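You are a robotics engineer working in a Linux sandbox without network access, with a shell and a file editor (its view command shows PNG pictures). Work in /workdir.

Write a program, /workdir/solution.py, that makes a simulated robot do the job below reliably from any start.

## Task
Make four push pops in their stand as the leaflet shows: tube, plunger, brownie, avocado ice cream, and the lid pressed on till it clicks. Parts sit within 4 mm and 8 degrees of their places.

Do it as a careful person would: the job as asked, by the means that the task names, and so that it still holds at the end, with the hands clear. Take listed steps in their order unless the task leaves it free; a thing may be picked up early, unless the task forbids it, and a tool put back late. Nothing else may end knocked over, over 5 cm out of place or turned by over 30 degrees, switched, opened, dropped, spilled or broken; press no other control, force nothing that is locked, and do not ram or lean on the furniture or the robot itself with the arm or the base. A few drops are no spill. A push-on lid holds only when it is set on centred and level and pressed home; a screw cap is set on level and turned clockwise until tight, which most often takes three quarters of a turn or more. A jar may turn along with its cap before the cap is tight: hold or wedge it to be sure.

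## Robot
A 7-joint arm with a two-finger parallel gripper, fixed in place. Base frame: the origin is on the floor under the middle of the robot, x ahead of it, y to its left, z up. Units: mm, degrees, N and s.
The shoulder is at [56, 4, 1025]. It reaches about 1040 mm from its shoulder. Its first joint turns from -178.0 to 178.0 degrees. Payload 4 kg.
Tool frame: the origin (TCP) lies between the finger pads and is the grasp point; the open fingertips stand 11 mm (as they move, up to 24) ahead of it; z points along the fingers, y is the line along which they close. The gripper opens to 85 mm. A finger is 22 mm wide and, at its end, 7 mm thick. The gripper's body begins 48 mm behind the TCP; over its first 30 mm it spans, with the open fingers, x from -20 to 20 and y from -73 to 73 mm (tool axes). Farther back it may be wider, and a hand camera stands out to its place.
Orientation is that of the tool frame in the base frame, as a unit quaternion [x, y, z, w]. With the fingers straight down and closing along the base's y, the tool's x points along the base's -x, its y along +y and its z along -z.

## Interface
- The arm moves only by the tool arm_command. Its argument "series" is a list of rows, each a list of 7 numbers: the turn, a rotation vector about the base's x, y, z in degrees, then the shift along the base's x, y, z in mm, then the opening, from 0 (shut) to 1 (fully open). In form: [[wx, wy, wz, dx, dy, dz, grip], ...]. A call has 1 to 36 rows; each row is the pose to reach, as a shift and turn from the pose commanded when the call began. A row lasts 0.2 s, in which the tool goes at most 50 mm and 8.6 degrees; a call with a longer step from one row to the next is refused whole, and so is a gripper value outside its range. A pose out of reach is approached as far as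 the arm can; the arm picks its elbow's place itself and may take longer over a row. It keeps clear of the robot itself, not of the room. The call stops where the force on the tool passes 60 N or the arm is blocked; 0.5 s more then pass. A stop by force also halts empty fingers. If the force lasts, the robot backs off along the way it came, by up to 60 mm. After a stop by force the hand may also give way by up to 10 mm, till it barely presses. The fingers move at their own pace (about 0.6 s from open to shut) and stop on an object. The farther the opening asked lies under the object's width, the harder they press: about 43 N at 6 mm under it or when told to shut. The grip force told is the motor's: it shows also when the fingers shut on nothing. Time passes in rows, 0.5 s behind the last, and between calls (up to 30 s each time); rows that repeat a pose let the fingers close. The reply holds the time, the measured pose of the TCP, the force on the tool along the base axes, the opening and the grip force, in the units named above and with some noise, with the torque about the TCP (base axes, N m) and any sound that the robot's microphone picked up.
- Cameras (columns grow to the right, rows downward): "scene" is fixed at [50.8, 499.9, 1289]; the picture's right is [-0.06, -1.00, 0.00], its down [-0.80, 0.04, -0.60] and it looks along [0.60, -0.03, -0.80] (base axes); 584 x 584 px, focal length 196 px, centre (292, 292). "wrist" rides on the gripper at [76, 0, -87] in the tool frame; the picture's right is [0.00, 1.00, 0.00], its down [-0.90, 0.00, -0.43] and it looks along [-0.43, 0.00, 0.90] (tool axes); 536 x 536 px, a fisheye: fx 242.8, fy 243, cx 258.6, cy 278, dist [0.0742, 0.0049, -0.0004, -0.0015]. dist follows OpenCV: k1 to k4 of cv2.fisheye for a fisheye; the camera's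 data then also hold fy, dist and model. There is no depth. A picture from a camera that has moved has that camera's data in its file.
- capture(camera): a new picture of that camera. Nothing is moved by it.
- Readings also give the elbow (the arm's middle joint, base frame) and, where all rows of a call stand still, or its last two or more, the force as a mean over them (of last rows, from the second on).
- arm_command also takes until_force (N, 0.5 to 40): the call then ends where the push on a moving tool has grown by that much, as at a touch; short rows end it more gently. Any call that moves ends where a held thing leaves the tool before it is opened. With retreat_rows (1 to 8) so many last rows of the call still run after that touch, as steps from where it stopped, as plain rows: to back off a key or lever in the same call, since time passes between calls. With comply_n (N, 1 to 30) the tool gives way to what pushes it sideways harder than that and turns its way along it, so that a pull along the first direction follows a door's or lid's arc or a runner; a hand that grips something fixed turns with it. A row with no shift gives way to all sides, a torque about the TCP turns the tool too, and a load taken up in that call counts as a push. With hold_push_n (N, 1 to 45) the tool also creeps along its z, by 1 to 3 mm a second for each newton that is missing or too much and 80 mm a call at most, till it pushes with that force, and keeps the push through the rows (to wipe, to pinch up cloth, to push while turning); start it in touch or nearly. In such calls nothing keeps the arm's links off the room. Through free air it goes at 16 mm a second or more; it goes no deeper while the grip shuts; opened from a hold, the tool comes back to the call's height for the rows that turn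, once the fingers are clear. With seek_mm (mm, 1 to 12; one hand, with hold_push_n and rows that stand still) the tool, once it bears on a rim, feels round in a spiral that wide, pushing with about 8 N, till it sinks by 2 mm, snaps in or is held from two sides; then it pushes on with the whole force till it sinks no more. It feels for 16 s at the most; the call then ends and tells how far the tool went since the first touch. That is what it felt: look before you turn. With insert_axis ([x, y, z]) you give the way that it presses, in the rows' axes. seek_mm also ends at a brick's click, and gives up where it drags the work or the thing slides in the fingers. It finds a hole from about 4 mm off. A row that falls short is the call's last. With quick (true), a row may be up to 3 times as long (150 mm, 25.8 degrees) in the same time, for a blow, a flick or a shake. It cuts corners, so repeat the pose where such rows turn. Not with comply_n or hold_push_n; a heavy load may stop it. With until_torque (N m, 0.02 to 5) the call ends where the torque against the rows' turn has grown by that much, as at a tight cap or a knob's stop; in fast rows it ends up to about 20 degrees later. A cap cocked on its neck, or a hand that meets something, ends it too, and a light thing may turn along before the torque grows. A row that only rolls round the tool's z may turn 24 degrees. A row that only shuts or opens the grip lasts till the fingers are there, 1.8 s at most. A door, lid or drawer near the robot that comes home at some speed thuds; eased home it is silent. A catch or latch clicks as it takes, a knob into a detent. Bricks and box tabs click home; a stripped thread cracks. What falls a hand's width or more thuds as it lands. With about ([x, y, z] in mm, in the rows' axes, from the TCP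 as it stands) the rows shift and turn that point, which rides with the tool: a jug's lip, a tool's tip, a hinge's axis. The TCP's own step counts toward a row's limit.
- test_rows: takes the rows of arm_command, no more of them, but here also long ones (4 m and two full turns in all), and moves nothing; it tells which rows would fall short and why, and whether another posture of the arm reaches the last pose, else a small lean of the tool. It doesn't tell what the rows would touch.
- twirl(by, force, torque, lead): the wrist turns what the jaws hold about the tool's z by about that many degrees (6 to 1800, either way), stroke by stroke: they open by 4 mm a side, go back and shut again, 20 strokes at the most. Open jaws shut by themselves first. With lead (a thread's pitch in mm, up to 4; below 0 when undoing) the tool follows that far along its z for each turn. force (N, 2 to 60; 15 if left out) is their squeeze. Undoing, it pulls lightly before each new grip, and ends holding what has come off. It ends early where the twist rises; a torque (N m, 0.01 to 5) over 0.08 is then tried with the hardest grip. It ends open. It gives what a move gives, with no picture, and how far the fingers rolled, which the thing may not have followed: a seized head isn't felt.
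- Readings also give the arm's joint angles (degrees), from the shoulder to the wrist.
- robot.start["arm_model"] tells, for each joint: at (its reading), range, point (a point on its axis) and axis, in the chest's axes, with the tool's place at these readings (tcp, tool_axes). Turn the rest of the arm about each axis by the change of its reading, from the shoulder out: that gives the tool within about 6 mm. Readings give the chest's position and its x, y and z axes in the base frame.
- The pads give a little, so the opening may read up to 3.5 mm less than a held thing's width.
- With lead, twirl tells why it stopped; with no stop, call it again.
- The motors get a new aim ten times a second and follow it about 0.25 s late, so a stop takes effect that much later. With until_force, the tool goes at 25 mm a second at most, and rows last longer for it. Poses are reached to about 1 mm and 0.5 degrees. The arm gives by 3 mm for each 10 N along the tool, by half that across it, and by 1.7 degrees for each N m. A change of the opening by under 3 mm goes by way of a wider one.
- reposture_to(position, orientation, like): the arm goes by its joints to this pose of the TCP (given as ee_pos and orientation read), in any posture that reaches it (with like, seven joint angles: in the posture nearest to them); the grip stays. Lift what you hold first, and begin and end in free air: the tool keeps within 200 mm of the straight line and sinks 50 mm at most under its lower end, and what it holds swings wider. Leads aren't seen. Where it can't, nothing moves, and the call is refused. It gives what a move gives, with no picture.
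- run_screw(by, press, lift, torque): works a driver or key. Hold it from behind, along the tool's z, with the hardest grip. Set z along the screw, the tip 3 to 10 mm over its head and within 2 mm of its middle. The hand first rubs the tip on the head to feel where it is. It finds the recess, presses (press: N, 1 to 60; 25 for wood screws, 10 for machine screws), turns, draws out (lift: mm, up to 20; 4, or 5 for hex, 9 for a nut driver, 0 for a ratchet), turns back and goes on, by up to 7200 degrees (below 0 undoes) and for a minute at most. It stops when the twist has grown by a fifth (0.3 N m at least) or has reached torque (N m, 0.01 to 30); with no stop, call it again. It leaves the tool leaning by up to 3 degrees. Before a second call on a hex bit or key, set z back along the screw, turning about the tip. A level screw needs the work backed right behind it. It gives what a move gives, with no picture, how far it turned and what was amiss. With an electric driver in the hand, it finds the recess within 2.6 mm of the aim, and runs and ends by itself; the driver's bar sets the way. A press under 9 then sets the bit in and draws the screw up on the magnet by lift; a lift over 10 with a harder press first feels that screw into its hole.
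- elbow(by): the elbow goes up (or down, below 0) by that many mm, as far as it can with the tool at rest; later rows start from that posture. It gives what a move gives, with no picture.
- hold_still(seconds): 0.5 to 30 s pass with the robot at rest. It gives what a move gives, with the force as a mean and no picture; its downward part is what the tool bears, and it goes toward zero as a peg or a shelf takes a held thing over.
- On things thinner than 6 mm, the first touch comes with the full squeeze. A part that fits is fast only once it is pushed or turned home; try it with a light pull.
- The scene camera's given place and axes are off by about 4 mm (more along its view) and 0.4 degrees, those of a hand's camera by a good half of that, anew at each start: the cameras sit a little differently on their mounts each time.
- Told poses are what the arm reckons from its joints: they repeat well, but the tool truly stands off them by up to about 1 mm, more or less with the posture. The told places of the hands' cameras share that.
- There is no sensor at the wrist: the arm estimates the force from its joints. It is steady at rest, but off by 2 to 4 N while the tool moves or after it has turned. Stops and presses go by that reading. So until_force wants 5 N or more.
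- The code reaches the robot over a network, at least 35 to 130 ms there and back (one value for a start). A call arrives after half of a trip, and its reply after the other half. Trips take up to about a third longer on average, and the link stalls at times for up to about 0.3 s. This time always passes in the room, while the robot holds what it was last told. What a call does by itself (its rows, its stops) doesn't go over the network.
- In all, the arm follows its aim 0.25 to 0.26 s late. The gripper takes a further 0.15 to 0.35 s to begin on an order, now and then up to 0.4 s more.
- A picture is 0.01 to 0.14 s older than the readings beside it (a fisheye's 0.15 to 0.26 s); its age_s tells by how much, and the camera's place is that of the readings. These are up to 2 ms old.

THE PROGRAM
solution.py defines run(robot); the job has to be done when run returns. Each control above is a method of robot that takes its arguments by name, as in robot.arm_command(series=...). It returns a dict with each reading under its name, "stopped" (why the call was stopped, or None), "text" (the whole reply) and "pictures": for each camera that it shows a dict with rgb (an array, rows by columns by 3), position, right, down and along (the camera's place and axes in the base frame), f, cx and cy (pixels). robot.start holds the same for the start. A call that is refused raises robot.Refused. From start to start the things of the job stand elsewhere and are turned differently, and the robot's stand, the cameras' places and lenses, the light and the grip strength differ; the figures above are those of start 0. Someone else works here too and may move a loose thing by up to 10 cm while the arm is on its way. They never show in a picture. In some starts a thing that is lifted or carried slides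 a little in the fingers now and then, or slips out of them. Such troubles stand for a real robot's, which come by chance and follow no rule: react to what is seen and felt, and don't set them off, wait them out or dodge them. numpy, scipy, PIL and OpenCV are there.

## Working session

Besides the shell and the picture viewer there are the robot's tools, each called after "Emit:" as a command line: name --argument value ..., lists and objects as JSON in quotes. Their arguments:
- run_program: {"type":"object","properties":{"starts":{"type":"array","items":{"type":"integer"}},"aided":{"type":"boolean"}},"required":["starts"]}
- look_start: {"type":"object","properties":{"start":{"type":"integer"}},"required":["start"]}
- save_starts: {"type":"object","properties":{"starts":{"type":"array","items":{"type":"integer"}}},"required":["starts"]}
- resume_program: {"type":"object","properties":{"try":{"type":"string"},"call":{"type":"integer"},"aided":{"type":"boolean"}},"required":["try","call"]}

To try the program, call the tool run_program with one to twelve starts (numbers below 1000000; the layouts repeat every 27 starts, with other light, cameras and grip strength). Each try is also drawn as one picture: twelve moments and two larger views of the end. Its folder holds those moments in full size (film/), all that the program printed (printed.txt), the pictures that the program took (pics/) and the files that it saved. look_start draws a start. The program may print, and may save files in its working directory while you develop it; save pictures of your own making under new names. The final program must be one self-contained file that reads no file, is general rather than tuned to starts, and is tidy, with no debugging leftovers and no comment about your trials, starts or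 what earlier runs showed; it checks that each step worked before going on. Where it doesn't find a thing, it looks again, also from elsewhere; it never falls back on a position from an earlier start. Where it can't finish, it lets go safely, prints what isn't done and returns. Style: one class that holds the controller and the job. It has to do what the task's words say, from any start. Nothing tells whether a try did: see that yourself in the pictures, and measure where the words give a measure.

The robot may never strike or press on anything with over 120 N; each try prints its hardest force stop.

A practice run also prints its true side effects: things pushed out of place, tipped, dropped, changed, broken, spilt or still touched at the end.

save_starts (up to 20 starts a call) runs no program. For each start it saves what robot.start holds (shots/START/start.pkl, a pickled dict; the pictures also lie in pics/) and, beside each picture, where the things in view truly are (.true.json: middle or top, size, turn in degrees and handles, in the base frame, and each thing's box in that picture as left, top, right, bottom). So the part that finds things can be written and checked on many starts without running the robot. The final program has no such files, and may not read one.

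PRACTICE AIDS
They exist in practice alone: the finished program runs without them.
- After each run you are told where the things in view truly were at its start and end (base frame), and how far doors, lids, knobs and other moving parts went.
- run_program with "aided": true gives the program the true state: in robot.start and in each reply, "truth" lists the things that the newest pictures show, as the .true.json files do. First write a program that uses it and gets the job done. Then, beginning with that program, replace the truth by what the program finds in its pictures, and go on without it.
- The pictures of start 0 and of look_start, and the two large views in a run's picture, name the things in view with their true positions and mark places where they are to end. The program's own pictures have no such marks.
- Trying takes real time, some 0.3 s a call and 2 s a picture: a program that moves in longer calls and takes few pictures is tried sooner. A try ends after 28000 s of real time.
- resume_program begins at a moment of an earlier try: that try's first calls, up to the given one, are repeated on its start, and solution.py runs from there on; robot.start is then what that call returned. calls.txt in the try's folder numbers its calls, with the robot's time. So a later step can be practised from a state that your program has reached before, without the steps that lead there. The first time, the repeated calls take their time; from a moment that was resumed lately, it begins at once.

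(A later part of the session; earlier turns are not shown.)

```bash
cd /workdir; cat $(ls -d runs/* | tail -1)/log.txt | grep -v "centre\|shift\|sit #\|True\|carry\|grip" | cut -c1-140
```

```text
  NOTE pour #0
  #16 arm_command ['the upper arm leant on something, up to 40 N', 'stopped in row 33: the arm was blocked; the commanded pose is now the me
  #17 arm_command ['the upper arm leant on something, up to 63 N', 'hardest press of base, trunk or arm so far: 62 N', 'stopped in row 3: th
  bring #17 FAILED w 49.2
  #18 arm_command ['hardest press of base, trunk or arm so far: 62 N'] z 918.4 F [0.8, -0.4, -1.2] w 49.2
  #19 arm_command ['hardest press of base, trunk or arm so far: 62 N'] z 1005.9 F [1.7, 0.2, -2.9] w 49.2
  #20 arm_command ['hardest press of base, trunk or arm so far: 62 N'] z 1094.3 F [2.1, -0.6, -2.8] w 49.2
  #21 reposture_to ['hardest press of base, trunk or arm so far: 62 N'] z 1094.6 F [0.0, -1.9, -3.9] w 49.2
  #22 arm_command ['hardest press of base, trunk or arm so far: 62 N'] z 1005.3 F [0.9, -0.7, -1.7] w 49.2
  #23 arm_command ['hardest press of base, trunk or arm so far: 62 N'] z 847.3 F [0.7, 1.0, -3.0] w 49.2
  #24 arm_command ['hardest press of base, trunk or arm so far: 62 N'] z 817.0 F [-0.7, -2.0, 1.3] w 49.2
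  #25 arm_command ['hardest press of base, trunk or arm so far: 62 N'] z 817.0 F [-0.7, -1.5, 1.5] w 65.2
  #26 arm_command ['hardest press of base, trunk or arm so far: 62 N'] z 892.2 F [0.2, -1.3, -0.8] w 65.2
  #27 arm_command ['hardest press of base, trunk or arm so far: 62 N'] z 1005.5 F [2.2, -1.6, -0.8] w 65.2
  #28 arm_command ['hardest press of base, trunk or arm so far: 62 N'] z 1005.2 F [1.9, -1.4, -0.2] w 85.2
  #29 reposture_to ['hardest press of base, trunk or arm so far: 62 N'] z 1005.4 F [1.6, -2.6, -1.0] w 85.2
  #30 hold_still ['hardest press of base, trunk or arm so far: 62 N'] z 1005.1 F [1.7, -2.6, -0.8] w 85.2
  #32 reposture_to ['hardest press of base, trunk or arm so far: 62 N'] z 1004.7 F [0.1, -3.1, -0.8] w 85.2
  #33 hold_still ['hardest press of base, trunk or arm so far: 62 N'] z 1005.2 F [0.7, -3.0, -0.6] w 85.2
  #35 reposture_to ['hardest press of base, trunk or arm so far: 62 N'] z 1004.3 F [0.7, -4.4, -2.1] w 85.2
  #36 hold_still ['hardest press of base, trunk or arm so far: 62 N'] z 1005.1 F [0.6, -3.6, -2.7] w 85.2
  #38 reposture_to ['hardest press of base, trunk or arm so far: 62 N'] z 1004.7 F [1.9, -3.6, -0.6] w 85.2
  #39 hold_still ['hardest press of base, trunk or arm so far: 62 N'] z 1004.5 F [1.9, -3.5, -0.9] w 85.2
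STOCK #40 4 missing [0, 0, 0, 0, 0] min score 0.68
    found plunger [122.3   3.6 744.1] tilt 180 sc 0.68 p[ -0.9  -1.3 776. ]/180
    found tube [118.1  74.3 777. ] tilt 0 sc 0.69 t[ -0.4  -1.  777. ]/0
  #41 reposture_to ['hardest press of base, trunk or arm so far: 62 N'] z 1005.3 F [1.0, -2.0, -1.4] w 85.2
  #42 hold_still ['hardest press of base, trunk or arm so far: 62 N'] z 1005.1 F [0.4, -2.1, -1.5] w 85.2
  #44 reposture_to ['hardest press of base, trunk or arm so far: 62 N'] z 1004.3 F [0.8, -1.5, -0.3] w 85.2
  #45 hold_still ['hardest press of base, trunk or arm so far: 62 N'] z 1004.7 F [0.8, -1.6, -0.8] w 85.2
  #47 reposture_to ['hardest press of base, trunk or arm so far: 62 N'] z 1004.1 F [0.6, -2.6, -0.4] w 85.2
  #48 hold_still ['hardest press of base, trunk or arm so far: 62 N'] z 1004.6 F [0.6, -2.9, -0.6] w 85.2
  #50 reposture_to ['hardest press of base, trunk or arm so far: 62 N'] z 1005.0 F [2.9, -2.3, -1.8] w 85.2
  #51 hold_still ['hardest press of base, trunk or arm so far: 62 N'] z 1005.0 F [2.6, -2.0, -1.5] w 85.2
STOCK #52 4 missing [0, 0, 0, 0, 0] min score 1
  NOTE poured #52 147s
Traceback (most recent call last):
  File "solution.py", line 1871, in assemble
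    try: super().assemble()
         ~~~~~~~~~~~~~~~~^^
  File "solution.py", line 1764, in assemble
    plan = self.next_plan(kind, self.sockets_for(kind)) or (self.make_room(kind) if surveys[kind] else None)
           ~~~~~~~~~~~~~~^^^^^^^^^^^^^^^^^^^^^^^^^^^^^^
  File "solution.py", line 1820, in next_plan
    t = time.time(); pickle.dump({k: v for k, v in vars(s).items() if k != 'robot'}, open('state%04d.pkl' % s.robot.n, 'wb'))
                     ~~~~~~~~~~~^^^^^^^^^^^^^^^^^^^^^^^^^^^^^^^^^^^^^^^^^^^^^^^^^^^^^^^^^^^^^^^^^^^^^^^^^^^^^^^^^^^^^^^^^^^^^
AttributeError: Can't get local object 'run.<locals>.<lambda>'

Traceback (most recent call last):
  File "solution.py", line 1888, in run
    m.assemble()
    ~~~~~~~~~~^^
  File "solution.py", line 1871, in assemble
    try: super().assemble()
         ~~~~~~~~~~~~~~~~^^
  File "solution.py", line 1764, in assemble
    plan = self.next_plan(kind, self.sockets_for(kind)) or (self.make_room(kind) if surveys[kind] else None)
           ~~~~~~~~~~~~~~^^^^^^^^^^^^^^^^^^^^^^^^^^^^^^
  File "solution.py", line 1820, in next_plan
    t = time.time(); pickle.dump({k: v for k, v in vars(s).items() if k != 'robot'}, open('state%04d.pkl' % s.robot.n, 'wb'))
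                     ~~~~~~~~~~~^^^^^^^^^^^^^^^^^^^^^^^^^^^^^^^^^^^^^^^^^^^^^^^^^^^^^^^^^^^^^^^^^^^^^^^^^^^^^^^^^^^^^^^^^^^^^
AttributeError: Can't get local object 'run.<locals>.<lambda>'

END [1, 0, 2, 2] calls 52 t 506.8 real 147 MB 219
```

```bash
cd /workdir && ls && ls dev && wc -l src/*.py && grep -l "leant" -r runs/*/ 2>/dev/null | head -30
```

```text
build.sh
dev
pics
runs
shots
solution.py
src
start0
v
base.py
cam10.npy
collect.py
common.py
drops.sh
ev.py
exp1.py
exp2.py
exp3.py
exp4.py
exp5.py
exp6.py
exp7.py
fit0.py
held.pkl
held_r0.pkl
held_r1.pkl
held_sel.pkl
kin0.py
mont.py
off.py
show.py
sol.py
solution_v1.py
src_v1
src_v2
src_v3
src_v4
stats.py
stats1.py
sub.py
sum.sh
t1.py
t10.py
t11.py
t12.py
t2.py
t20.py
t21.py
t22.py
t23.py
t24.py
t25.py
t26.py
t27.py
t3.py
t30.py
t31.py
t32.py
t33.py
t34.py
t35.py
t36.py
t37.py
t38.py
t4.py
t40.py
t41.py
t42.py
t43.py
t44.py
t45.py
t46.py
t47.py
t48.py
t5.py
t50.py
t51.py
t52.py
t53.py
t54.py
t55.py
t56.py
t57.py
t58.py
t59.py
t6.py
t60.py
t61.py
t7.py
t8.py
t9.py
tail.py
top.py
variants.py
  180 src/00_head.py
  299 src/10_optics.py
  149 src/20_arm.py
   35 src/30_class.py
  473 src/40_see.py
  288 src/50_move.py
  362 src/60_job.py
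 1786 total
runs/007_start10/printed.txt
runs/008_start0/solution.py
runs/008_start1/solution.py
runs/008_start13/solution.py
runs/008_start15/solution.py
runs/008_start2/solution.py
runs/008_start22/solution.py
runs/008_start23/solution.py
runs/008_start3/solution.py
runs/008_start4/solution.py
runs/008_start5/solution.py
runs/008_start6/solution.py
runs/008_start8/solution.py
runs/027_start52/log.txt
```

```bash
cd /workdir && cat src/00_head.py src/20_arm.py src/30_class.py
```

```text
"""Assembles four push pops in their stand: tubes, plungers, brownies, ice cream, lids.

Lengths are in mm and angles in degrees. A part is a centre and an axis; a tool pose is
a position and a matrix whose columns are the tool's axes.
"""
from types import SimpleNamespace as Record

import cv2
import numpy as np
from scipy.spatial.transform import Rotation

UP, LEVEL = np.eye(3)[2], np.eye(3)[:2]

# Heights of the table and of what stands on it.
TABLE, TRAY_FLOOR, RACK_TOP, SOCKET_FLOOR, SOCKET_RIM, TUBE_RIM = 740, 744, 780, 818, 832, 892
SOCKETS = np.array([-114.0, -38.0, 38.0, 114.0])

# Each part is made of cylinders (from, to, radius) along its axis; the first is gripped.
SHAPES = {
    "tube": [(-37.0, 37.0, 25.0)],
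    "plunger": [(-4.0, 4.0, 21.5), (-68.0, -4.0, 3.5)],
    "brownie": [(-11.0, 11.0, 20.7)],
    "ice cream": [(-15.0, 15.0, 20.8)],
    "lid": [(-5.5, 5.5, 28.5)],
}
EDGE_RADII = {"brownie": 2.5, "ice cream": 2.5}
LID_DOME = 7.0
# The height of each part's centre in a finished push pop, in the order of assembly.
SEATS = {"tube": 855.0, "plunger": 829.0, "brownie": 844.0, "ice cream": 870.0, "lid": 886.5}
FILLINGS = ("plunger", "brownie", "ice cream")
# The parts whose colour does not set them off from the tray.
PALE = ("tube", "plunger")
# How far along a part's axis, from its centre, the fingers reach.
FINGER_LEVELS = {"tube": 14.0, "plunger": -4.5, "brownie": -3.0, "ice cream": -2.0, "lid": -2.5}
# By what a part may be held to shift it on the table.
HOLDS = {"tube": ("rim", "foot", "faces"), "plunger": ("rim", "stick", "faces"), "brownie": ("rim", "foot", "faces"),
         "ice cream": ("rim", "foot", "faces"), "lid": ("rim", "foot")}
# How far from its resting pose a part that is being turned over may be let go.
TOPPLES = {"tube": 25.0, "plunger": 40.0, "lid": 50.0}
# The angles between the fingers and a part's axis at which grips are tried.
LEANS = np.arange(-175.0, 181.0, 5.0)
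# The height of the TCP between places, and how far over a place it stops to look.
TRAVEL, HOVER = 1005.0, 75.0

# Where the tool goes to look over the table: ahead of and left of the stand, yaw, height.
SURVEY = [(0, -76, 90, 965), (20, 100, 60, 1005), (20, 290, 20, 1005), (30, -80, 0, 1005), (40, -260, -10, 1005),
          (-140, -250, -80, 1005), (-210, -280, -150, 1005), (-140, -40, -140, 1005), (-240, 30, -100, 1005),
          (-150, 170, -110, 1005), (-150, 350, -90, 1005), (0, 76, -90, 965)]

# The arm: each joint's axis, the link that follows it, and the range in which it works well.
HINGES = np.array([(0, 0, 1), (0, 1, 0), (0, 0, -1), (0, 1, 0), (0, 0, -1), (0, 1, 0), (0, 0, -1)], float)
LINKS = np.array([(0, 0, 0), (0, -11.8, 0), (0, 0, 420.8), (0, 12.8, 0), (0, 0, 314.4), (0, 0, 0), (0, 0, 309.5)])
JOINT_RANGE = np.array([(-170, -120, -170, 18, -170, -113, -170), (170, 120, 170, 141, 170, 113, 170)])
# How far the elbow is swung aside from straight up.
SWIVELS = (0.0, -25.0, 25.0)

# From the logarithms of red, green and blue to lightness, warmth and greenness.
TONES = np.float32([[1 / 3, 1, -0.5], [1 / 3, 0, 1], [1 / 3, -1, -0.5]])
# How far a pixel sees when nothing known is in its way.
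FAR = 3000

# Scores, out of 1, that mark how far a part seen in the pictures is believed.
LIKELY, DOUBTFUL, SURE = 0.3, 0.44, 0.53


def dot(a, b):
    return np.einsum("...i,...i", a, b)


def length(v):
    return np.sqrt(dot(v, v))


def unit(v):
    return v / (length(v)[..., None] + 1e-12)


def heading(degrees):
    """The level unit vector at this angle from the base's x."""
    a = np.radians(degrees)
    return np.stack([np.cos(a), np.sin(a), np.zeros_like(a)], -1)


def bearing(v):
    return np.degrees(np.arctan2(v[..., 1], v[..., 0]))


def wrap(degrees):
    return (degrees + 180.0) % 360.0 - 180.0


def angle(a, b):
    return np.degrees(np.arccos(np.clip(dot(a, b), -1, 1)))


def ramp(value, zero, one):
    return np.clip((value - zero) / (one - zero), 0, 1)


def turn(vector):
    """The matrices of rotation vectors."""
    return Rotation.from_rotvec(np.reshape(vector, (-1, 3)), degrees=True).as_matrix().reshape(*np.shape(vector), 3)


def turn_between(start, end):
    return Rotation.from_matrix(end @ start.T).as_rotvec(degrees=True)


def swing(a, b):
    """The rotation vector of the shortest turn from direction a to b."""
    return unit(np.cross(a, b)) * angle(a, b)[..., None]


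def across(axis):
    """Two directions at right angles to an axis and to each other."""
    first = unit(np.cross(axis, [0.48, 0.36, -0.8]))
    return first, np.cross(axis, first)


def fingers_down(yaw):
    """Tool axes with the fingers straight down and the camera toward this bearing."""
    x = heading(yaw)
    return np.stack([x, heading(yaw - 90.0), 0 * x - UP], -1)


def tool_yaw(axes):
    """The bearing of the camera once the tool is swung upright."""
    return bearing((turn(swing(axes[..., 2], -UP)) @ axes)[..., 0])


def fingertip(opening):
    """How far the fingertips stand ahead of the TCP."""
    return np.interp(opening, [0, 25, 43, 60, 72, 85], [24.3, 23.8, 22.0, 19.0, 15.7, 11.0])


def finger_sections(opening):
    """Cuts through one finger from its tip to the palm: half x, inner y, outer y, z."""
    tip, half = fingertip(opening), opening / 2
    knuckle = 57 + 0.19 * opening
    return np.array([[11, half, half + 7.5, tip], [11, half, half + 14, tip - 6],
                     [13.5, half, half + 31, tip - 42], [20, half - 3, half + 32, tip - 46],
                     [20, half - 15, knuckle, -60], [20, 0, knuckle - 6, -98]])


def block(centre, axes, half):
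    return Record(centre=np.array(centre, float), axes=axes, half=np.array(half, float))


def margin(points, slab):
    """How far within the outline of a level block each point lies, seen from above."""
    return (slab.half - np.abs((points - slab.centre) @ slab.axes))[..., :2].min(-1)


def rods(part):
    """A part as solids for distance()."""
    return [Record(centre=part.centre + part.axis * (low + high) / 2, axis=part.axis,
                   half=np.array([radius, (high - low) / 2]))
            for low, high, radius in SHAPES[part.kind]]


def apart(part, others):
    return all(length(other.centre - part.centre) > 25 for other in others)


def distance(points, solids):
    """Signed distance from each point to the nearest of these blocks and rods."""
    columns = np.ascontiguousarray(points.reshape(-1, 3).T, np.float32)
    nearest = np.full(columns.shape[1], 999, np.float32)
    for solid in solids:
        offset = columns - np.float32(solid.centre)[:, None]
        if len(solid.half) == 3:
            reach = np.abs(np.float32(solid.axes.T) @ offset)
        else:
            along = np.float32(solid.axis) @ offset
            reach = np.stack([np.sqrt(np.maximum(sum(offset * offset) - along * along, 0)), np.abs(along)])
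        beyond = reach - np.float32(solid.half)[:, None]
        nearest = np.minimum(nearest, np.sqrt(sum(np.maximum(beyond, 0) ** 2)) + np.minimum(beyond.max(0), 0))
    return nearest.reshape(points.shape[:-1])


def arm_pose(joints):
    """The TCP, the tool's axes, the joints' axes and their places, all from the shoulder."""
    frame, place, hinges, places = np.eye(3), np.zeros(3), [], []
    for joint, hinge, link in zip(turn(joints[:, None] * HINGES), HINGES, LINKS):
        hinges.append(frame @ hinge)
        places.append(place)
        frame = frame @ joint
        place = place + frame @ link
    return place, frame * [-1, -1, 1], np.array(hinges), np.array(places)


def ball_joint(frame):
    """The twist, bend and roll of three joints in a row that together give this turn."""
    side = np.where(frame[..., :1, 2] < 0, -1, 1)
    return -bearing(side * frame[..., :, 2]), side[..., 0] * angle(frame[..., 2], UP), bearing(-side * frame[..., 2, :])


def posture(position, axes, swivel):
    """Joint angles for stacks of tool poses from the shoulder, with the elbow swivelled from straight up."""
    upper, fore, hand = LINKS[[2, 4, 6], 2]
    wrist = position - hand * axes[..., 2]
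    elbow = np.arccos(np.clip((dot(wrist, wrist) - upper ** 2 - fore ** 2) / (2 * upper * fore), -1, 1))
    lift = angle(unit(wrist), UP) - np.degrees(np.arctan2(fore * np.sin(elbow), upper + fore * np.cos(elbow)))
    facing, elbow = turn(bearing(wrist)[..., None] * UP), np.degrees(elbow)
    upper_arm = turn(swivel * unit(wrist)) @ facing @ turn(lift[..., None] * HINGES[1])
    forearm = upper_arm @ turn(elbow[..., None] * HINGES[3])
    twist, *shoulder = ball_joint(np.swapaxes(facing, -1, -2) @ upper_arm)
    wrist_joints = ball_joint(np.swapaxes(forearm, -1, -2) @ (axes * [-1, -1, 1]))
    return np.stack([bearing(wrist) - twist, *shoulder, elbow, *wrist_joints], -1)


def joint_room(joints):
    """Degrees to the nearest end of a joint's working range."""
    return np.minimum(joints - JOINT_RANGE[0], JOINT_RANGE[1] - joints).min(-1)


def follow(joints, position, axes):
    """The joint angles at which the arm arrives when a row sends its tool to a pose nearby."""
    for _ in range(3):
        place, frame, hinges, places = arm_pose(joints)
        slopes = np.vstack([np.cross(hinges, place - places).T / 1000, hinges.T])
        error = np.r_[(position - place) / 1000, np.radians(turn_between(frame, axes))]
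        joints = joints + np.degrees(np.linalg.lstsq(slopes, error, rcond=None)[0])
    return joints


def line(start, end, step=40.0, step_turn=7.0):
    """Tool poses along the straight way from one pose to another, without the first."""
    shift, rotation = end[0] - start[0], turn_between(start[1], end[1])
    count = int(max(length(shift) / step, length(rotation) / step_turn)) + 1
    return [(start[0] + share * shift, turn(share * rotation) @ start[1]) for share in np.arange(1, count + 1) / count]


def hand_balls(opening):
    """Balls (x, y, z, radius) in the tool's frame that cover the hand, with a margin on its body."""
    sections = finger_sections(opening)
    levels = sections[0, 3] - np.array([0, 6, 13, 20, 27, 34, 42, 47, 58, 70, 85, 105])
    cuts = np.stack([np.interp(-levels, -sections[:, 3], column) for column in sections.T], 1)
    balls = [(x * share, side * y, z, 0.035 * (levels[0] - z)) for x, inner, outer, z in cuts
             for side in (-1, 1) for share, y in ((-1, inner), (-1, outer), (0, outer), (1, outer), (1, inner))]
    balls += [(0, 0, z, 46) for z in range(-115, -260, -28)]
    balls += [(x, 0, -96, 25) for x in (45, 62, 80)]
    balls += [(-38, y, z, 21) for y in (-14, 14) for z in (-88, -104)]
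    balls += [(60, y, -149, 25) for y in (-30, 0, 30)]
    return np.array(balls + [(0, 0, -280, 72), (0, 0, -310, 84)], float)


def part_balls(part):
    return np.insert(outer_points(part), 3, 4, axis=1)


def clearance(position, axes, balls, obstacles):
    """The least gap between balls that ride with the tool and the obstacles, for a stack of tool poses."""
    points = position[:, None] + balls[:, :3] @ np.swapaxes(axes, 1, 2)
    radii = np.broadcast_to(balls[:, 3], points.shape[:2])
    gaps = np.full(radii.shape, 50.0)
    for solid in obstacles:
        half = solid.half
        reach = np.abs(solid.axes) @ half if len(half) == 3 else half[0] + np.abs(solid.axis) * half[1]
        if np.all(np.abs(position - solid.centre).min(0) < reach + 400):
            near = points[..., 2] - radii < solid.centre[2] + reach[2] + 15
            gaps[near] = np.minimum(gaps[near], distance(points[near], [solid]) - radii[near])
    return gaps.min(1)


def draught(axes, balls):
    """How far below the TCP the balls that ride with the tool reach, for a stack of its axes."""
    return (balls[:, 3] - axes[:, 2] @ balls[:, :3].T).max(1)


def lowest_tip(position, axes, width):
    """The height of the lowest corner of the fingertips."""
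    return (position[..., 2] + fingertip(width) * axes[..., 2, 2]
            - 11 * np.abs(axes[..., 2, 0]) - width / 2 * np.abs(axes[..., 2, 1]))


def lifted(pose, height):
    return pose[0] + height * UP, pose[1]


def raised(pose, height):
    """A tool pose lifted without moving it along the line on which the fingers close."""
    closing = pose[1][..., 1]
    return pose[0] + height * unit(UP - closing[..., 2:] * closing), pose[1]


def carried(part, pose):
    """A part given in the tool's frame, in the base frame."""
    return Record(kind=part.kind, centre=pose[0] + pose[1] @ part.centre, axis=pose[1] @ part.axis)


def in_tool(part, pose):
    return Record(kind=part.kind, centre=(part.centre - pose[0]) @ pose[1], axis=part.axis @ pose[1])


def matched(pose, held, part):
    """The tool pose nearest to this one that brings the held part to where the other part is."""
    axes = turn(swing(pose[1] @ held.axis, part.axis)) @ pose[1]
    return part.centre - axes @ held.centre, axes


def grips(part, hold):
    """A part's width, and tool poses that hold it so: a row for each grip, turned round the part's axis."""
    if hold == "foot":
        return grips(Record(kind=part.kind, centre=part.centre, axis=-part.axis), "rim")
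    low, high, radius = SHAPES[part.kind][hold == "stick"]
    lean, yaw = np.meshgrid([-90.0, 90.0] * 3 if hold == "faces" else LEANS,
                            np.arange(0, 360, 7.5) + bearing(part.axis), indexing="ij")
    hinge = [1, 0, 0] if hold == "faces" else [0, 1, 0]
    axes = turn(swing(UP, unit(part.axis + 1e-6))) @ fingers_down(yaw) @ turn(lean[..., None] * hinge)
    width, aside, level, depth = 2 * radius, 0 * lean, 0 * lean, 6
    if hold == "faces":
        width, aside, depth = high - low + 1, aside + np.repeat([0, -7, 7], 2)[:, None], -7
    elif hold == "stick":
        level = level - 25
    else:
        aside = np.clip(lean / 9, -5, 5)
        over_corner = 6 * np.cos(np.radians(lean)) + (11 - np.abs(aside)) * np.abs(np.sin(np.radians(lean)))
        level = FINGER_LEVELS[part.kind] + np.maximum(over_corner, 6)
    pinch = np.stack([-aside, 0 * lean, 0 * lean + fingertip(width) - depth], -1)
    return width, part.centre + level[..., None] * part.axis - (axes @ pinch[..., None])[..., 0], axes


def present_grip(part, held, width):
    """Like grips(), but for the one lean at which a part is already held."""
    axes = turn(np.arange(0, 360, 7.5)[None, :, None] * part.axis) @ turn(swing(held.axis + 1e-6, part.axis))
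    return width, part.centre - axes @ held.centre, axes


class PushPopMaker:
    """The controller and the job."""

    def __init__(self, robot):
        self.robot = robot
        self.random = np.random.default_rng(0)
        self.clicked = False
        self.read(robot.start)
        self.aim = (self.position, self.axes)
        self.opening = 85.0
        self.shoulder = np.array(robot.start["chest position"], float)
        self.shoulder[:2] += robot.start["arm_model"]["point"][0][:2]
        camera = robot.start["pictures"]["wrist"]
        self.camera_place = (camera["position"] - self.position) @ self.axes
        self.camera_axes = np.array([camera[name] for name in ("right", "down", "along")]) @ self.axes
        self.mount_error = np.zeros(6)
        self.wood = np.float32([4.9, 0.58, 0.02])
        self.stand = self.table = self.tray = None
        self.fixtures = {}
        self.loose = []
        self.seated = [[] for _ in SOCKETS]
        self.held = None
        self.handled = set()
        self.mishaps = []
        self.phantoms = []

    def read(self, reply):
        self.reply = reply
        self.position = np.array(reply["ee_pos"], float)
        self.axes = Rotation.from_quat(reply["orientation"]).as_matrix()
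        self.joints = np.array(reply["joint angles"], float)
        self.width = reply["width"]
        sounds = "".join(line for line in reply["text"].splitlines() if line.startswith("heard"))
        self.clicked = self.clicked or "snap" in sounds or "click" in sounds
```

```bash
cd /workdir && cat src/50_move.py
```

```text
    # Moving

    def send(self, poses, **options):
        """Take the tool through these poses; False if it was stopped or fell short."""
        for first in range(0, len(poses), 36):
            batch = poses[first:first + 36]
            rows = [[*turn_between(self.aim[1], axes), *(position - self.aim[0]), self.opening / 85]
                    for position, axes in batch]
            self.read(self.robot.arm_command(series=np.array(rows).tolist(), **options))
            if self.reply["stopped"] or "out of reach" in self.reply["text"]:
                self.aim = (self.position, self.axes)
                return False
            self.aim = batch[-1]
        return True

    def move(self, *poses, step=40.0, **options):
        legs = zip((self.aim,) + poses, poses)
        return self.send([row for start, end in legs for row in line(start, end, step)], **options)

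    def centre_on(self, pose):
        """Go to a pose nearby, and bob the tool until the joints' friction no longer keeps it beside it."""
        if length(self.aim[0] - pose[0]) > 1.5:
            self.move(pose)
        for attempt in range(7):
            miss = (pose[0] - self.position) * [1, 1, 0]
            if length(miss) < 0.3:
                break
            aim = self.aim[0] + 0.4 * miss * (attempt > 0)
            self.send([(aim + 1.5 * UP + 0.5 * unit(miss), pose[1]), (aim, pose[1])])

    def set_opening(self, opening):
        if opening != self.opening:
            self.opening = float(np.clip(opening, 0, 85))
            self.send([self.aim])

    def hub(self, position, yaw, height=TRAVEL):
        """A pose in free air near this one, fingers down, that the arm reaches in its plain posture."""
        position = position * [1, 1, 0] + height * UP
        for _ in range(4):
            for name, away in (("wall", 90), ("leaflet", 180)):
                if name in self.fixtures:
                    position += max(0, 135 - distance(position, self.fixtures[name])) * heading(self.stand.yaw + away)
            out = (position - self.shoulder) * [1, 1, 0]
            position = position - out + unit(out) * np.clip(length(out), 270, 640 - 0.5 * (height - TRAVEL))
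        return position, fingers_down(bearing(out) + np.clip(wrap(yaw - bearing(out)), -165, 165))

    def travel(self, hub, swivel=0.0):
        """Go from one pose in free air to another, higher up if the elbow swivels, since the tool then dips."""
        if self.aim[0][2] < TRAVEL - 45 or angle(self.aim[1][:, 2], -UP) > 15:
            self.withdraw()
        if abs(posture(hub[0] - self.shoulder, hub[1], swivel)[2] - self.joints[2]) < 15:
            return self.reposture(hub, swivel)
        start, end = (self.hub(position, 0.0, TRAVEL + 90)[0] for position, _ in (self.aim, hub))
        return self.move((start, self.aim[1])) and self.reposture((end, hub[1]), swivel) and self.move(hub)

    def reposture(self, hub, swivel):
        goal = posture(hub[0] - self.shoulder, hub[1], swivel)
        if np.abs(goal - self.joints).max() < 2:
            return self.move(hub)
        try:
            self.read(self.robot.reposture_to(position=hub[0].tolist(), like=goal.tolist(),
                                              orientation=Rotation.from_matrix(hub[1]).as_quat().tolist()))
        except self.robot.Refused:
            way = [arm_pose(self.joints + (goal - self.joints) * share) for share in np.linspace(0.1, 1, 10)]
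            return self.move(*[(position + self.shoulder, axes) for position, axes, _, _ in way], hub)
        self.aim = (self.position, self.axes) if self.reply["stopped"] else hub
        return not self.reply["stopped"]

    def withdraw(self):
        """Rise from wherever the tool is into free air."""
        self.move(lifted(self.aim, np.clip(TRAVEL - self.position[2], 0, HOVER)), step=20)
        self.move(self.hub(self.position - 100 * self.axes[:, 2], tool_yaw(self.axes)))

    def look_from(self, hub):
        self.travel(hub)
        return self.look()

    # Planning

    def obstacles(self, but=None):
        rims = [Record(centre=self.spot(0, left, SOCKET_FLOOR), axis=UP, half=np.array([30, 14])) for left in SOCKETS]
        column = Record(centre=self.shoulder - 340 * UP, axis=UP, half=np.array([60, 400]))
        parts = [solid for part in self.parts() if part is not but for solid in rods(part)]
        return self.solids(*self.fixtures) + rims + [column] + parts

    def strain(self, position, axes):
        """For each swivel, a cost for nearing the joints' ends at and over these tool poses."""
        ends = np.array([position, position + HOVER * UP]) - self.shoulder
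        room = np.array([joint_room(posture(ends, axes, swivel)).min(0) for swivel in SWIVELS])
        return np.where(room > 0, ramp(room, 14, 0) ** 2 + np.abs(SWIVELS)[:, None] / 50, np.inf)

    def options(self, part, grip, play, lift=None):
        """The poses of a grip on a part with their costs, infinite where the hand has no room or the arm no reach.

        The fingers are to open by the play; with a lift, their lowest corner is brought to that height.
        """
        width, position, axes = grip
        play = min(play, 85 - width)
        if lift is not None:
            position = position + (lift - lowest_tip(position, axes, width))[..., None] * UP
        tilt, roll = angle(axes[..., 2], -UP), 90 - angle(axes[..., 1], UP)
        cost = np.where((tilt < 81) & (np.abs(roll) < 35), 0.6 * (tilt / 45) ** 2 + 0.5 * (roll / 15) ** 2, np.inf)
        for place, frame in self.mishaps:
            cost += 1.5 * (length(position - place) < 25) * (np.sum(axes * frame, (-1, -2)) > 2.8)
        usable = cost < np.inf
        if usable.any():
            cost[usable] += self.strain(position[usable], axes[usable]).min(0)
        usable = cost < np.inf
        if usable.any():
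            balls = np.vstack([hand_balls(width + play), hand_balls(width)[:10]])
            lowest = position[usable][:, 2] - draught(axes[usable], balls)
            gap = clearance(position[usable], axes[usable], balls, self.obstacles(part.beside))
            fits = (gap > -1) & (lowest > self.floor_under(part.centre) + 1.9)
            cost[usable] += np.where(fits, np.interp(gap, [-1, 1.4, 1.5, 4, 7, 12], [12, 8, 2, 0.9, 0.2, 0]), np.inf)
        cost += np.interp(play, [4, 7, 9], [6, 0.7, 0])
        return Record(part=part, width=width, play=play, lift=lift, position=position, axes=axes, cost=cost)

    def way_in(self, pose, swivel, balls, load, obstacles):
        """Poses that lead from a hub to where the tool hovers over this pose; None if there is no free way."""
        position = pose[0] - 100 * pose[1][:, 2]
        inward = self.table.axes[:, 0]
        position += max(0, 110 - self.table.half[0] - (position - self.table.centre) @ inward) * inward
        position, axes = self.hub(position, tool_yaw(pose[1]))
        first, last = (posture(end[0] - self.shoulder, end[1], swivel) for end in ((position, axes), pose))
        first[6] = np.clip(last[6] + wrap(first[6] - last[6]), -162, 162)
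        hub, near = (position, arm_pose(first)[1]), raised(pose, 25)
        for back, rise in ((0, 0), (0, 60), (25, 0), (25, 60), (0, 120), (50, 0), (50, 60)):
            hover = (raised(pose, HOVER)[0] - back * unit(pose[1][:, 2] * [1, 1, 0]), pose[1])
            ways = [hub, raised(hover, rise), hover] if rise else [hub, hover]
            steps = [step for start, end in zip(ways, ways[1:]) for step in line(start, end, 15)]
            room = clearance(*map(np.array, zip(*steps, *line(hover, near, 15))), balls, obstacles)
            wanted = np.minimum(np.arange(len(room), 0, -1) * 0.8, 10)
            if np.any(room < wanted) or clearance(*map(np.array, zip(*steps)), load, obstacles).min() < 3:
                continue
            if self.reaches(first, steps[::2] + [hover, near, pose]):
                return ways
        return None

    def reaches(self, joints, poses, spare=-2):
        """Whether rows take the arm smoothly from these joint angles through these poses."""
        for position, axes in poses:
            before, joints = joints, follow(joints, position - self.shoulder, axes)
            elbow_room = distance(arm_pose(joints)[3][3] + self.shoulder, self.solids("wall"))
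            if joint_room(joints) < spare or np.abs(joints - before).max() > 45 or elbow_room < 85:
                return False
        return True

    def short_cut(self, put):
        """Poses that take the held part straight to over its place, as low as the things below allow; else None."""
        (start, start_axes), (end, end_axes) = self.aim, put.route[-1]
        bend = swing(start_axes[:, 2], end_axes[:, 2])
        roll = bearing(end_axes[:, 0] @ turn(bend) @ start_axes)
        balls = np.vstack([hand_balls(put.width), part_balls(self.held)]) + [0, 0, 0, 5]
        heights, obstacles = np.arange(TRAVEL + 30, TABLE + 40, -10), self.obstacles()
        for roll in (roll, roll - 360 * np.sign(roll)):
            steps = int(max(length(end - start) / 12, np.hypot(length(bend), roll) / 6))
            shares = np.linspace(0, 1, steps + 2)[:, None]
            axes = turn(shares * bend) @ start_axes @ turn(shares * roll * UP)
            track = (start + shares * (end - start)) * [1, 1, 0]
            room = np.array([clearance(track + height * UP, axes, balls, obstacles) for height in heights])
            if room[0].min() < 2 or room[heights > start[2], 0].min() < -5 or room[heights > end[2], -1].min() < -5:
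                continue
            free = np.minimum.accumulate(room) > np.minimum(room[0], 15) - 1
            least = np.maximum(heights[free.sum(0) - 1], TABLE + 60 + draught(axes, balls))
            least[[0, -1]] = np.maximum(least[[0, -1]], [start[2], end[2]])
            track[:, 2] = (least - 15 * len(shares) * np.abs(shares - shares.T)).max(1)
            way = [*zip(track, axes), put.route[-1]]
            if self.reaches(self.joints, way + line(way[-1], put.pose) + line(way[-1], put.route[0]), 1):
                return way
        return None

    def cheapest(self, options, lean, like, held=None):
        """The cheapest option at one lean, most like these tool axes, with its route; without one it is struck out."""
        yaw = np.argmin(options.cost[lean] - 0.02 * np.sum(options.axes[lean] * like, (-1, -2)))
        pose = options.position[lean, yaw], options.axes[lean, yaw]
        held = held or in_tool(options.part, pose)
        balls, obstacles = hand_balls(options.width + options.play), self.obstacles(options.part.beside)
        for strain, swivel in sorted(zip(self.strain(pose[0][None], pose[1][None])[:, 0], SWIVELS)):
            route = strain < np.inf and self.way_in(pose, swivel, balls, part_balls(held), obstacles)
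            if route:
                return Record(**vars(options), pose=pose, route=route, swivel=swivel, held=held)
        options.cost[lean, yaw] = np.inf
        return None

    def pair(self, picks, puts, limit=np.inf):
        """The cheapest grip that serves both to pick a part up and to put it down."""
        for _ in range(120):
            totals = picks.cost.min(1) + puts.cost.min(1) + length(puts.part.centre - picks.part.centre) / 2000
            lean = np.argmin(totals)
            if totals[lean] >= limit:
                break
            pick = self.cheapest(picks, lean, puts.axes[lean, np.argmin(puts.cost[lean])])
            put = pick and self.cheapest(puts, lean, pick.pose[1], pick.held)
            if put:
                return Record(cost=totals[lean], pick=pick, put=put)
        return None

    def pick_options(self, part, hold="rim"):
        """Grips on a loose part, with the fingers well open or, failing room for that, barely."""
        part = Record(kind=part.kind, centre=part.centre, axis=part.axis, beside=part)
        if part.kind in FILLINGS and self.socket_under(part) is not None and part.centre[2] > TUBE_RIM - 20:
            return [self.edge_options(part)] if hold == "rim" else []
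        return [self.options(part, grips(part, hold), play) for play in (14, 7, 4)]

    def edge_options(self, part):
        """Grips on what stands out of a tube's mouth of a part that is stuck there."""
        _, high, radius = SHAPES[part.kind][0]
        sunk = TUBE_RIM + 3.2 - (part.centre + high * part.axis)[2]
        aside = np.clip(sunk / (np.hypot(*part.axis[:2]) + 0.01), 0, 11)
        _, position, axes = grips(part, "rim")
        position = position - (aside + 11) * ramp(aside, 0, 2) * unit(part.axis * [1, 1, 0])
        picks = self.options(part, (2 * np.sqrt(radius ** 2 - aside ** 2), position, axes), 9, TUBE_RIM + 2)
        picks.position -= 1.5 * UP
        picks.cost += aside * angle(axes[..., 2], -UP) / 20 + 20 * np.abs(axes[..., 2, 1]) - 2
        return picks

    def seat(self, kind, socket):
        """A part as it is to sit in a socket."""
        tube = self.seated[socket][0] if self.seated[socket] else None
        centre = (tube.centre if tube else self.spot(0, SOCKETS[socket], 0)) * [1, 1, 0] + SEATS[kind] * UP
        return Record(kind=kind, centre=centre, axis=UP, beside=tube, socket=socket)

    def put_options(self, kind, socket):
        """Grips with which a part can be put in its place; what goes in a tube is let go in its mouth."""
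        part = self.seat(kind, socket)
        puts = self.options(part, grips(part, "rim"), 9, TUBE_RIM + 1.5 if kind in FILLINGS else None)
        puts.cost += (angle(puts.axes[..., 2], -UP) / (25 if kind == "lid" else 45)) ** 2
        return puts

    def plan(self, parts, places):
        """The cheapest way to take one of these parts to one of these places."""
        best = None
        ways = [(picks, puts) for part in parts for picks in self.pick_options(part) for puts in places]
        for picks, puts in sorted(ways, key=lambda way: np.min(way[0].cost.min(1) + way[1].cost.min(1))):
            best = self.pair(picks, puts, best.cost if best else np.inf) or best
        return best

    def free_spots(self, part):
        """A few places on the table with room round them, the roomiest first."""
        grid = level_grid(self.stand.centre, self.stand.yaw, (-300, 260), (-400, 480), 10).reshape(-1, 3)
        room = np.min([distance(grid + (TABLE + 10) * UP, self.obstacles(part)), margin(grid, self.table) - 10,
                       -margin(grid, self.tray)], 0)
        out = length((grid - self.shoulder)[:, :2])
        worth = np.where(room > 45, np.minimum(room, 100) - 0.2 * np.maximum(np.abs(out - 480) - 110, 0), -np.inf)
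        spots = []
        while len(spots) < 4 and worth.max() > 0:
            spots.append(grid[np.argmax(worth)])
            worth[length(grid - spots[-1]) < 70] = -np.inf
        return spots

    def laid(self, part, spot, axis, gap=1.5):
        """A part as it is brought to a spot of the table, with this gap under it."""
        lowest = corners(part.kind, spot[None], axis[None])[0, :24, 2].min()
        return Record(kind=part.kind, centre=spot + (TABLE + gap - lowest) * UP, axis=axis, beside=part, socket=None)

    def rests(self, part):
        """Poses in which a part could rest on a free spot of the table."""
        axes = [UP] if part.kind != "plunger" and part.axis[2] > -0.5 else []
        if part.kind == "plunger" or part.axis[2] < 0.8:
            slope = {"plunger": 0.27, "lid": 99}.get(part.kind, 0)
            axes += list(unit(heading(np.arange(0.0, 360, 30)) + slope * UP))
        rests = [self.laid(part, spot, axis) for spot in self.free_spots(part) for axis in axes]
        return [rest for rest in rests if distance(outer_points(rest), self.obstacles(part)).min() > 12]

    def detour(self, part, places):
        """The cheapest way to lay a part down elsewhere, so that it can then be taken to one of these places.

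        A part that is upside down is let go as soon as it can topple the rest of the way.
        """
        onward = np.min([puts.cost.min(1) for puts in places], 0)
        regrips = [self.options(rest, grips(rest, "rim"), 20) for rest in self.rests(part)]
        costs = [np.min(regrip.cost.min(1) + onward) for regrip in regrips]
        firsts = {hold: self.pick_options(part, hold) for hold in HOLDS[part.kind]}
        topple = TOPPLES[part.kind] if part.axis[2] < -0.5 else 0
        best = None
        for cost, regrip in sorted(zip(costs, regrips), key=lambda entry: entry[0])[:16]:
            if (best and cost > best.cost - 0.3) or not any(self.pair(regrip, puts, cost + 1) for puts in places):
                continue
            rest = regrip.part
            rest = self.laid(part, rest.centre, turn(topple * unit(np.cross(UP, rest.axis))) @ rest.axis)
            for hold, choices in firsts.items():
                puts = self.options(rest, grips(rest, hold), 16)
                for picks in choices:
                    plan = self.pair(picks, puts, 2 * (best.cost - cost) if best else np.inf)
                    if plan:
                        best, plan.cost = plan, plan.cost / 2 + cost
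        return best
```

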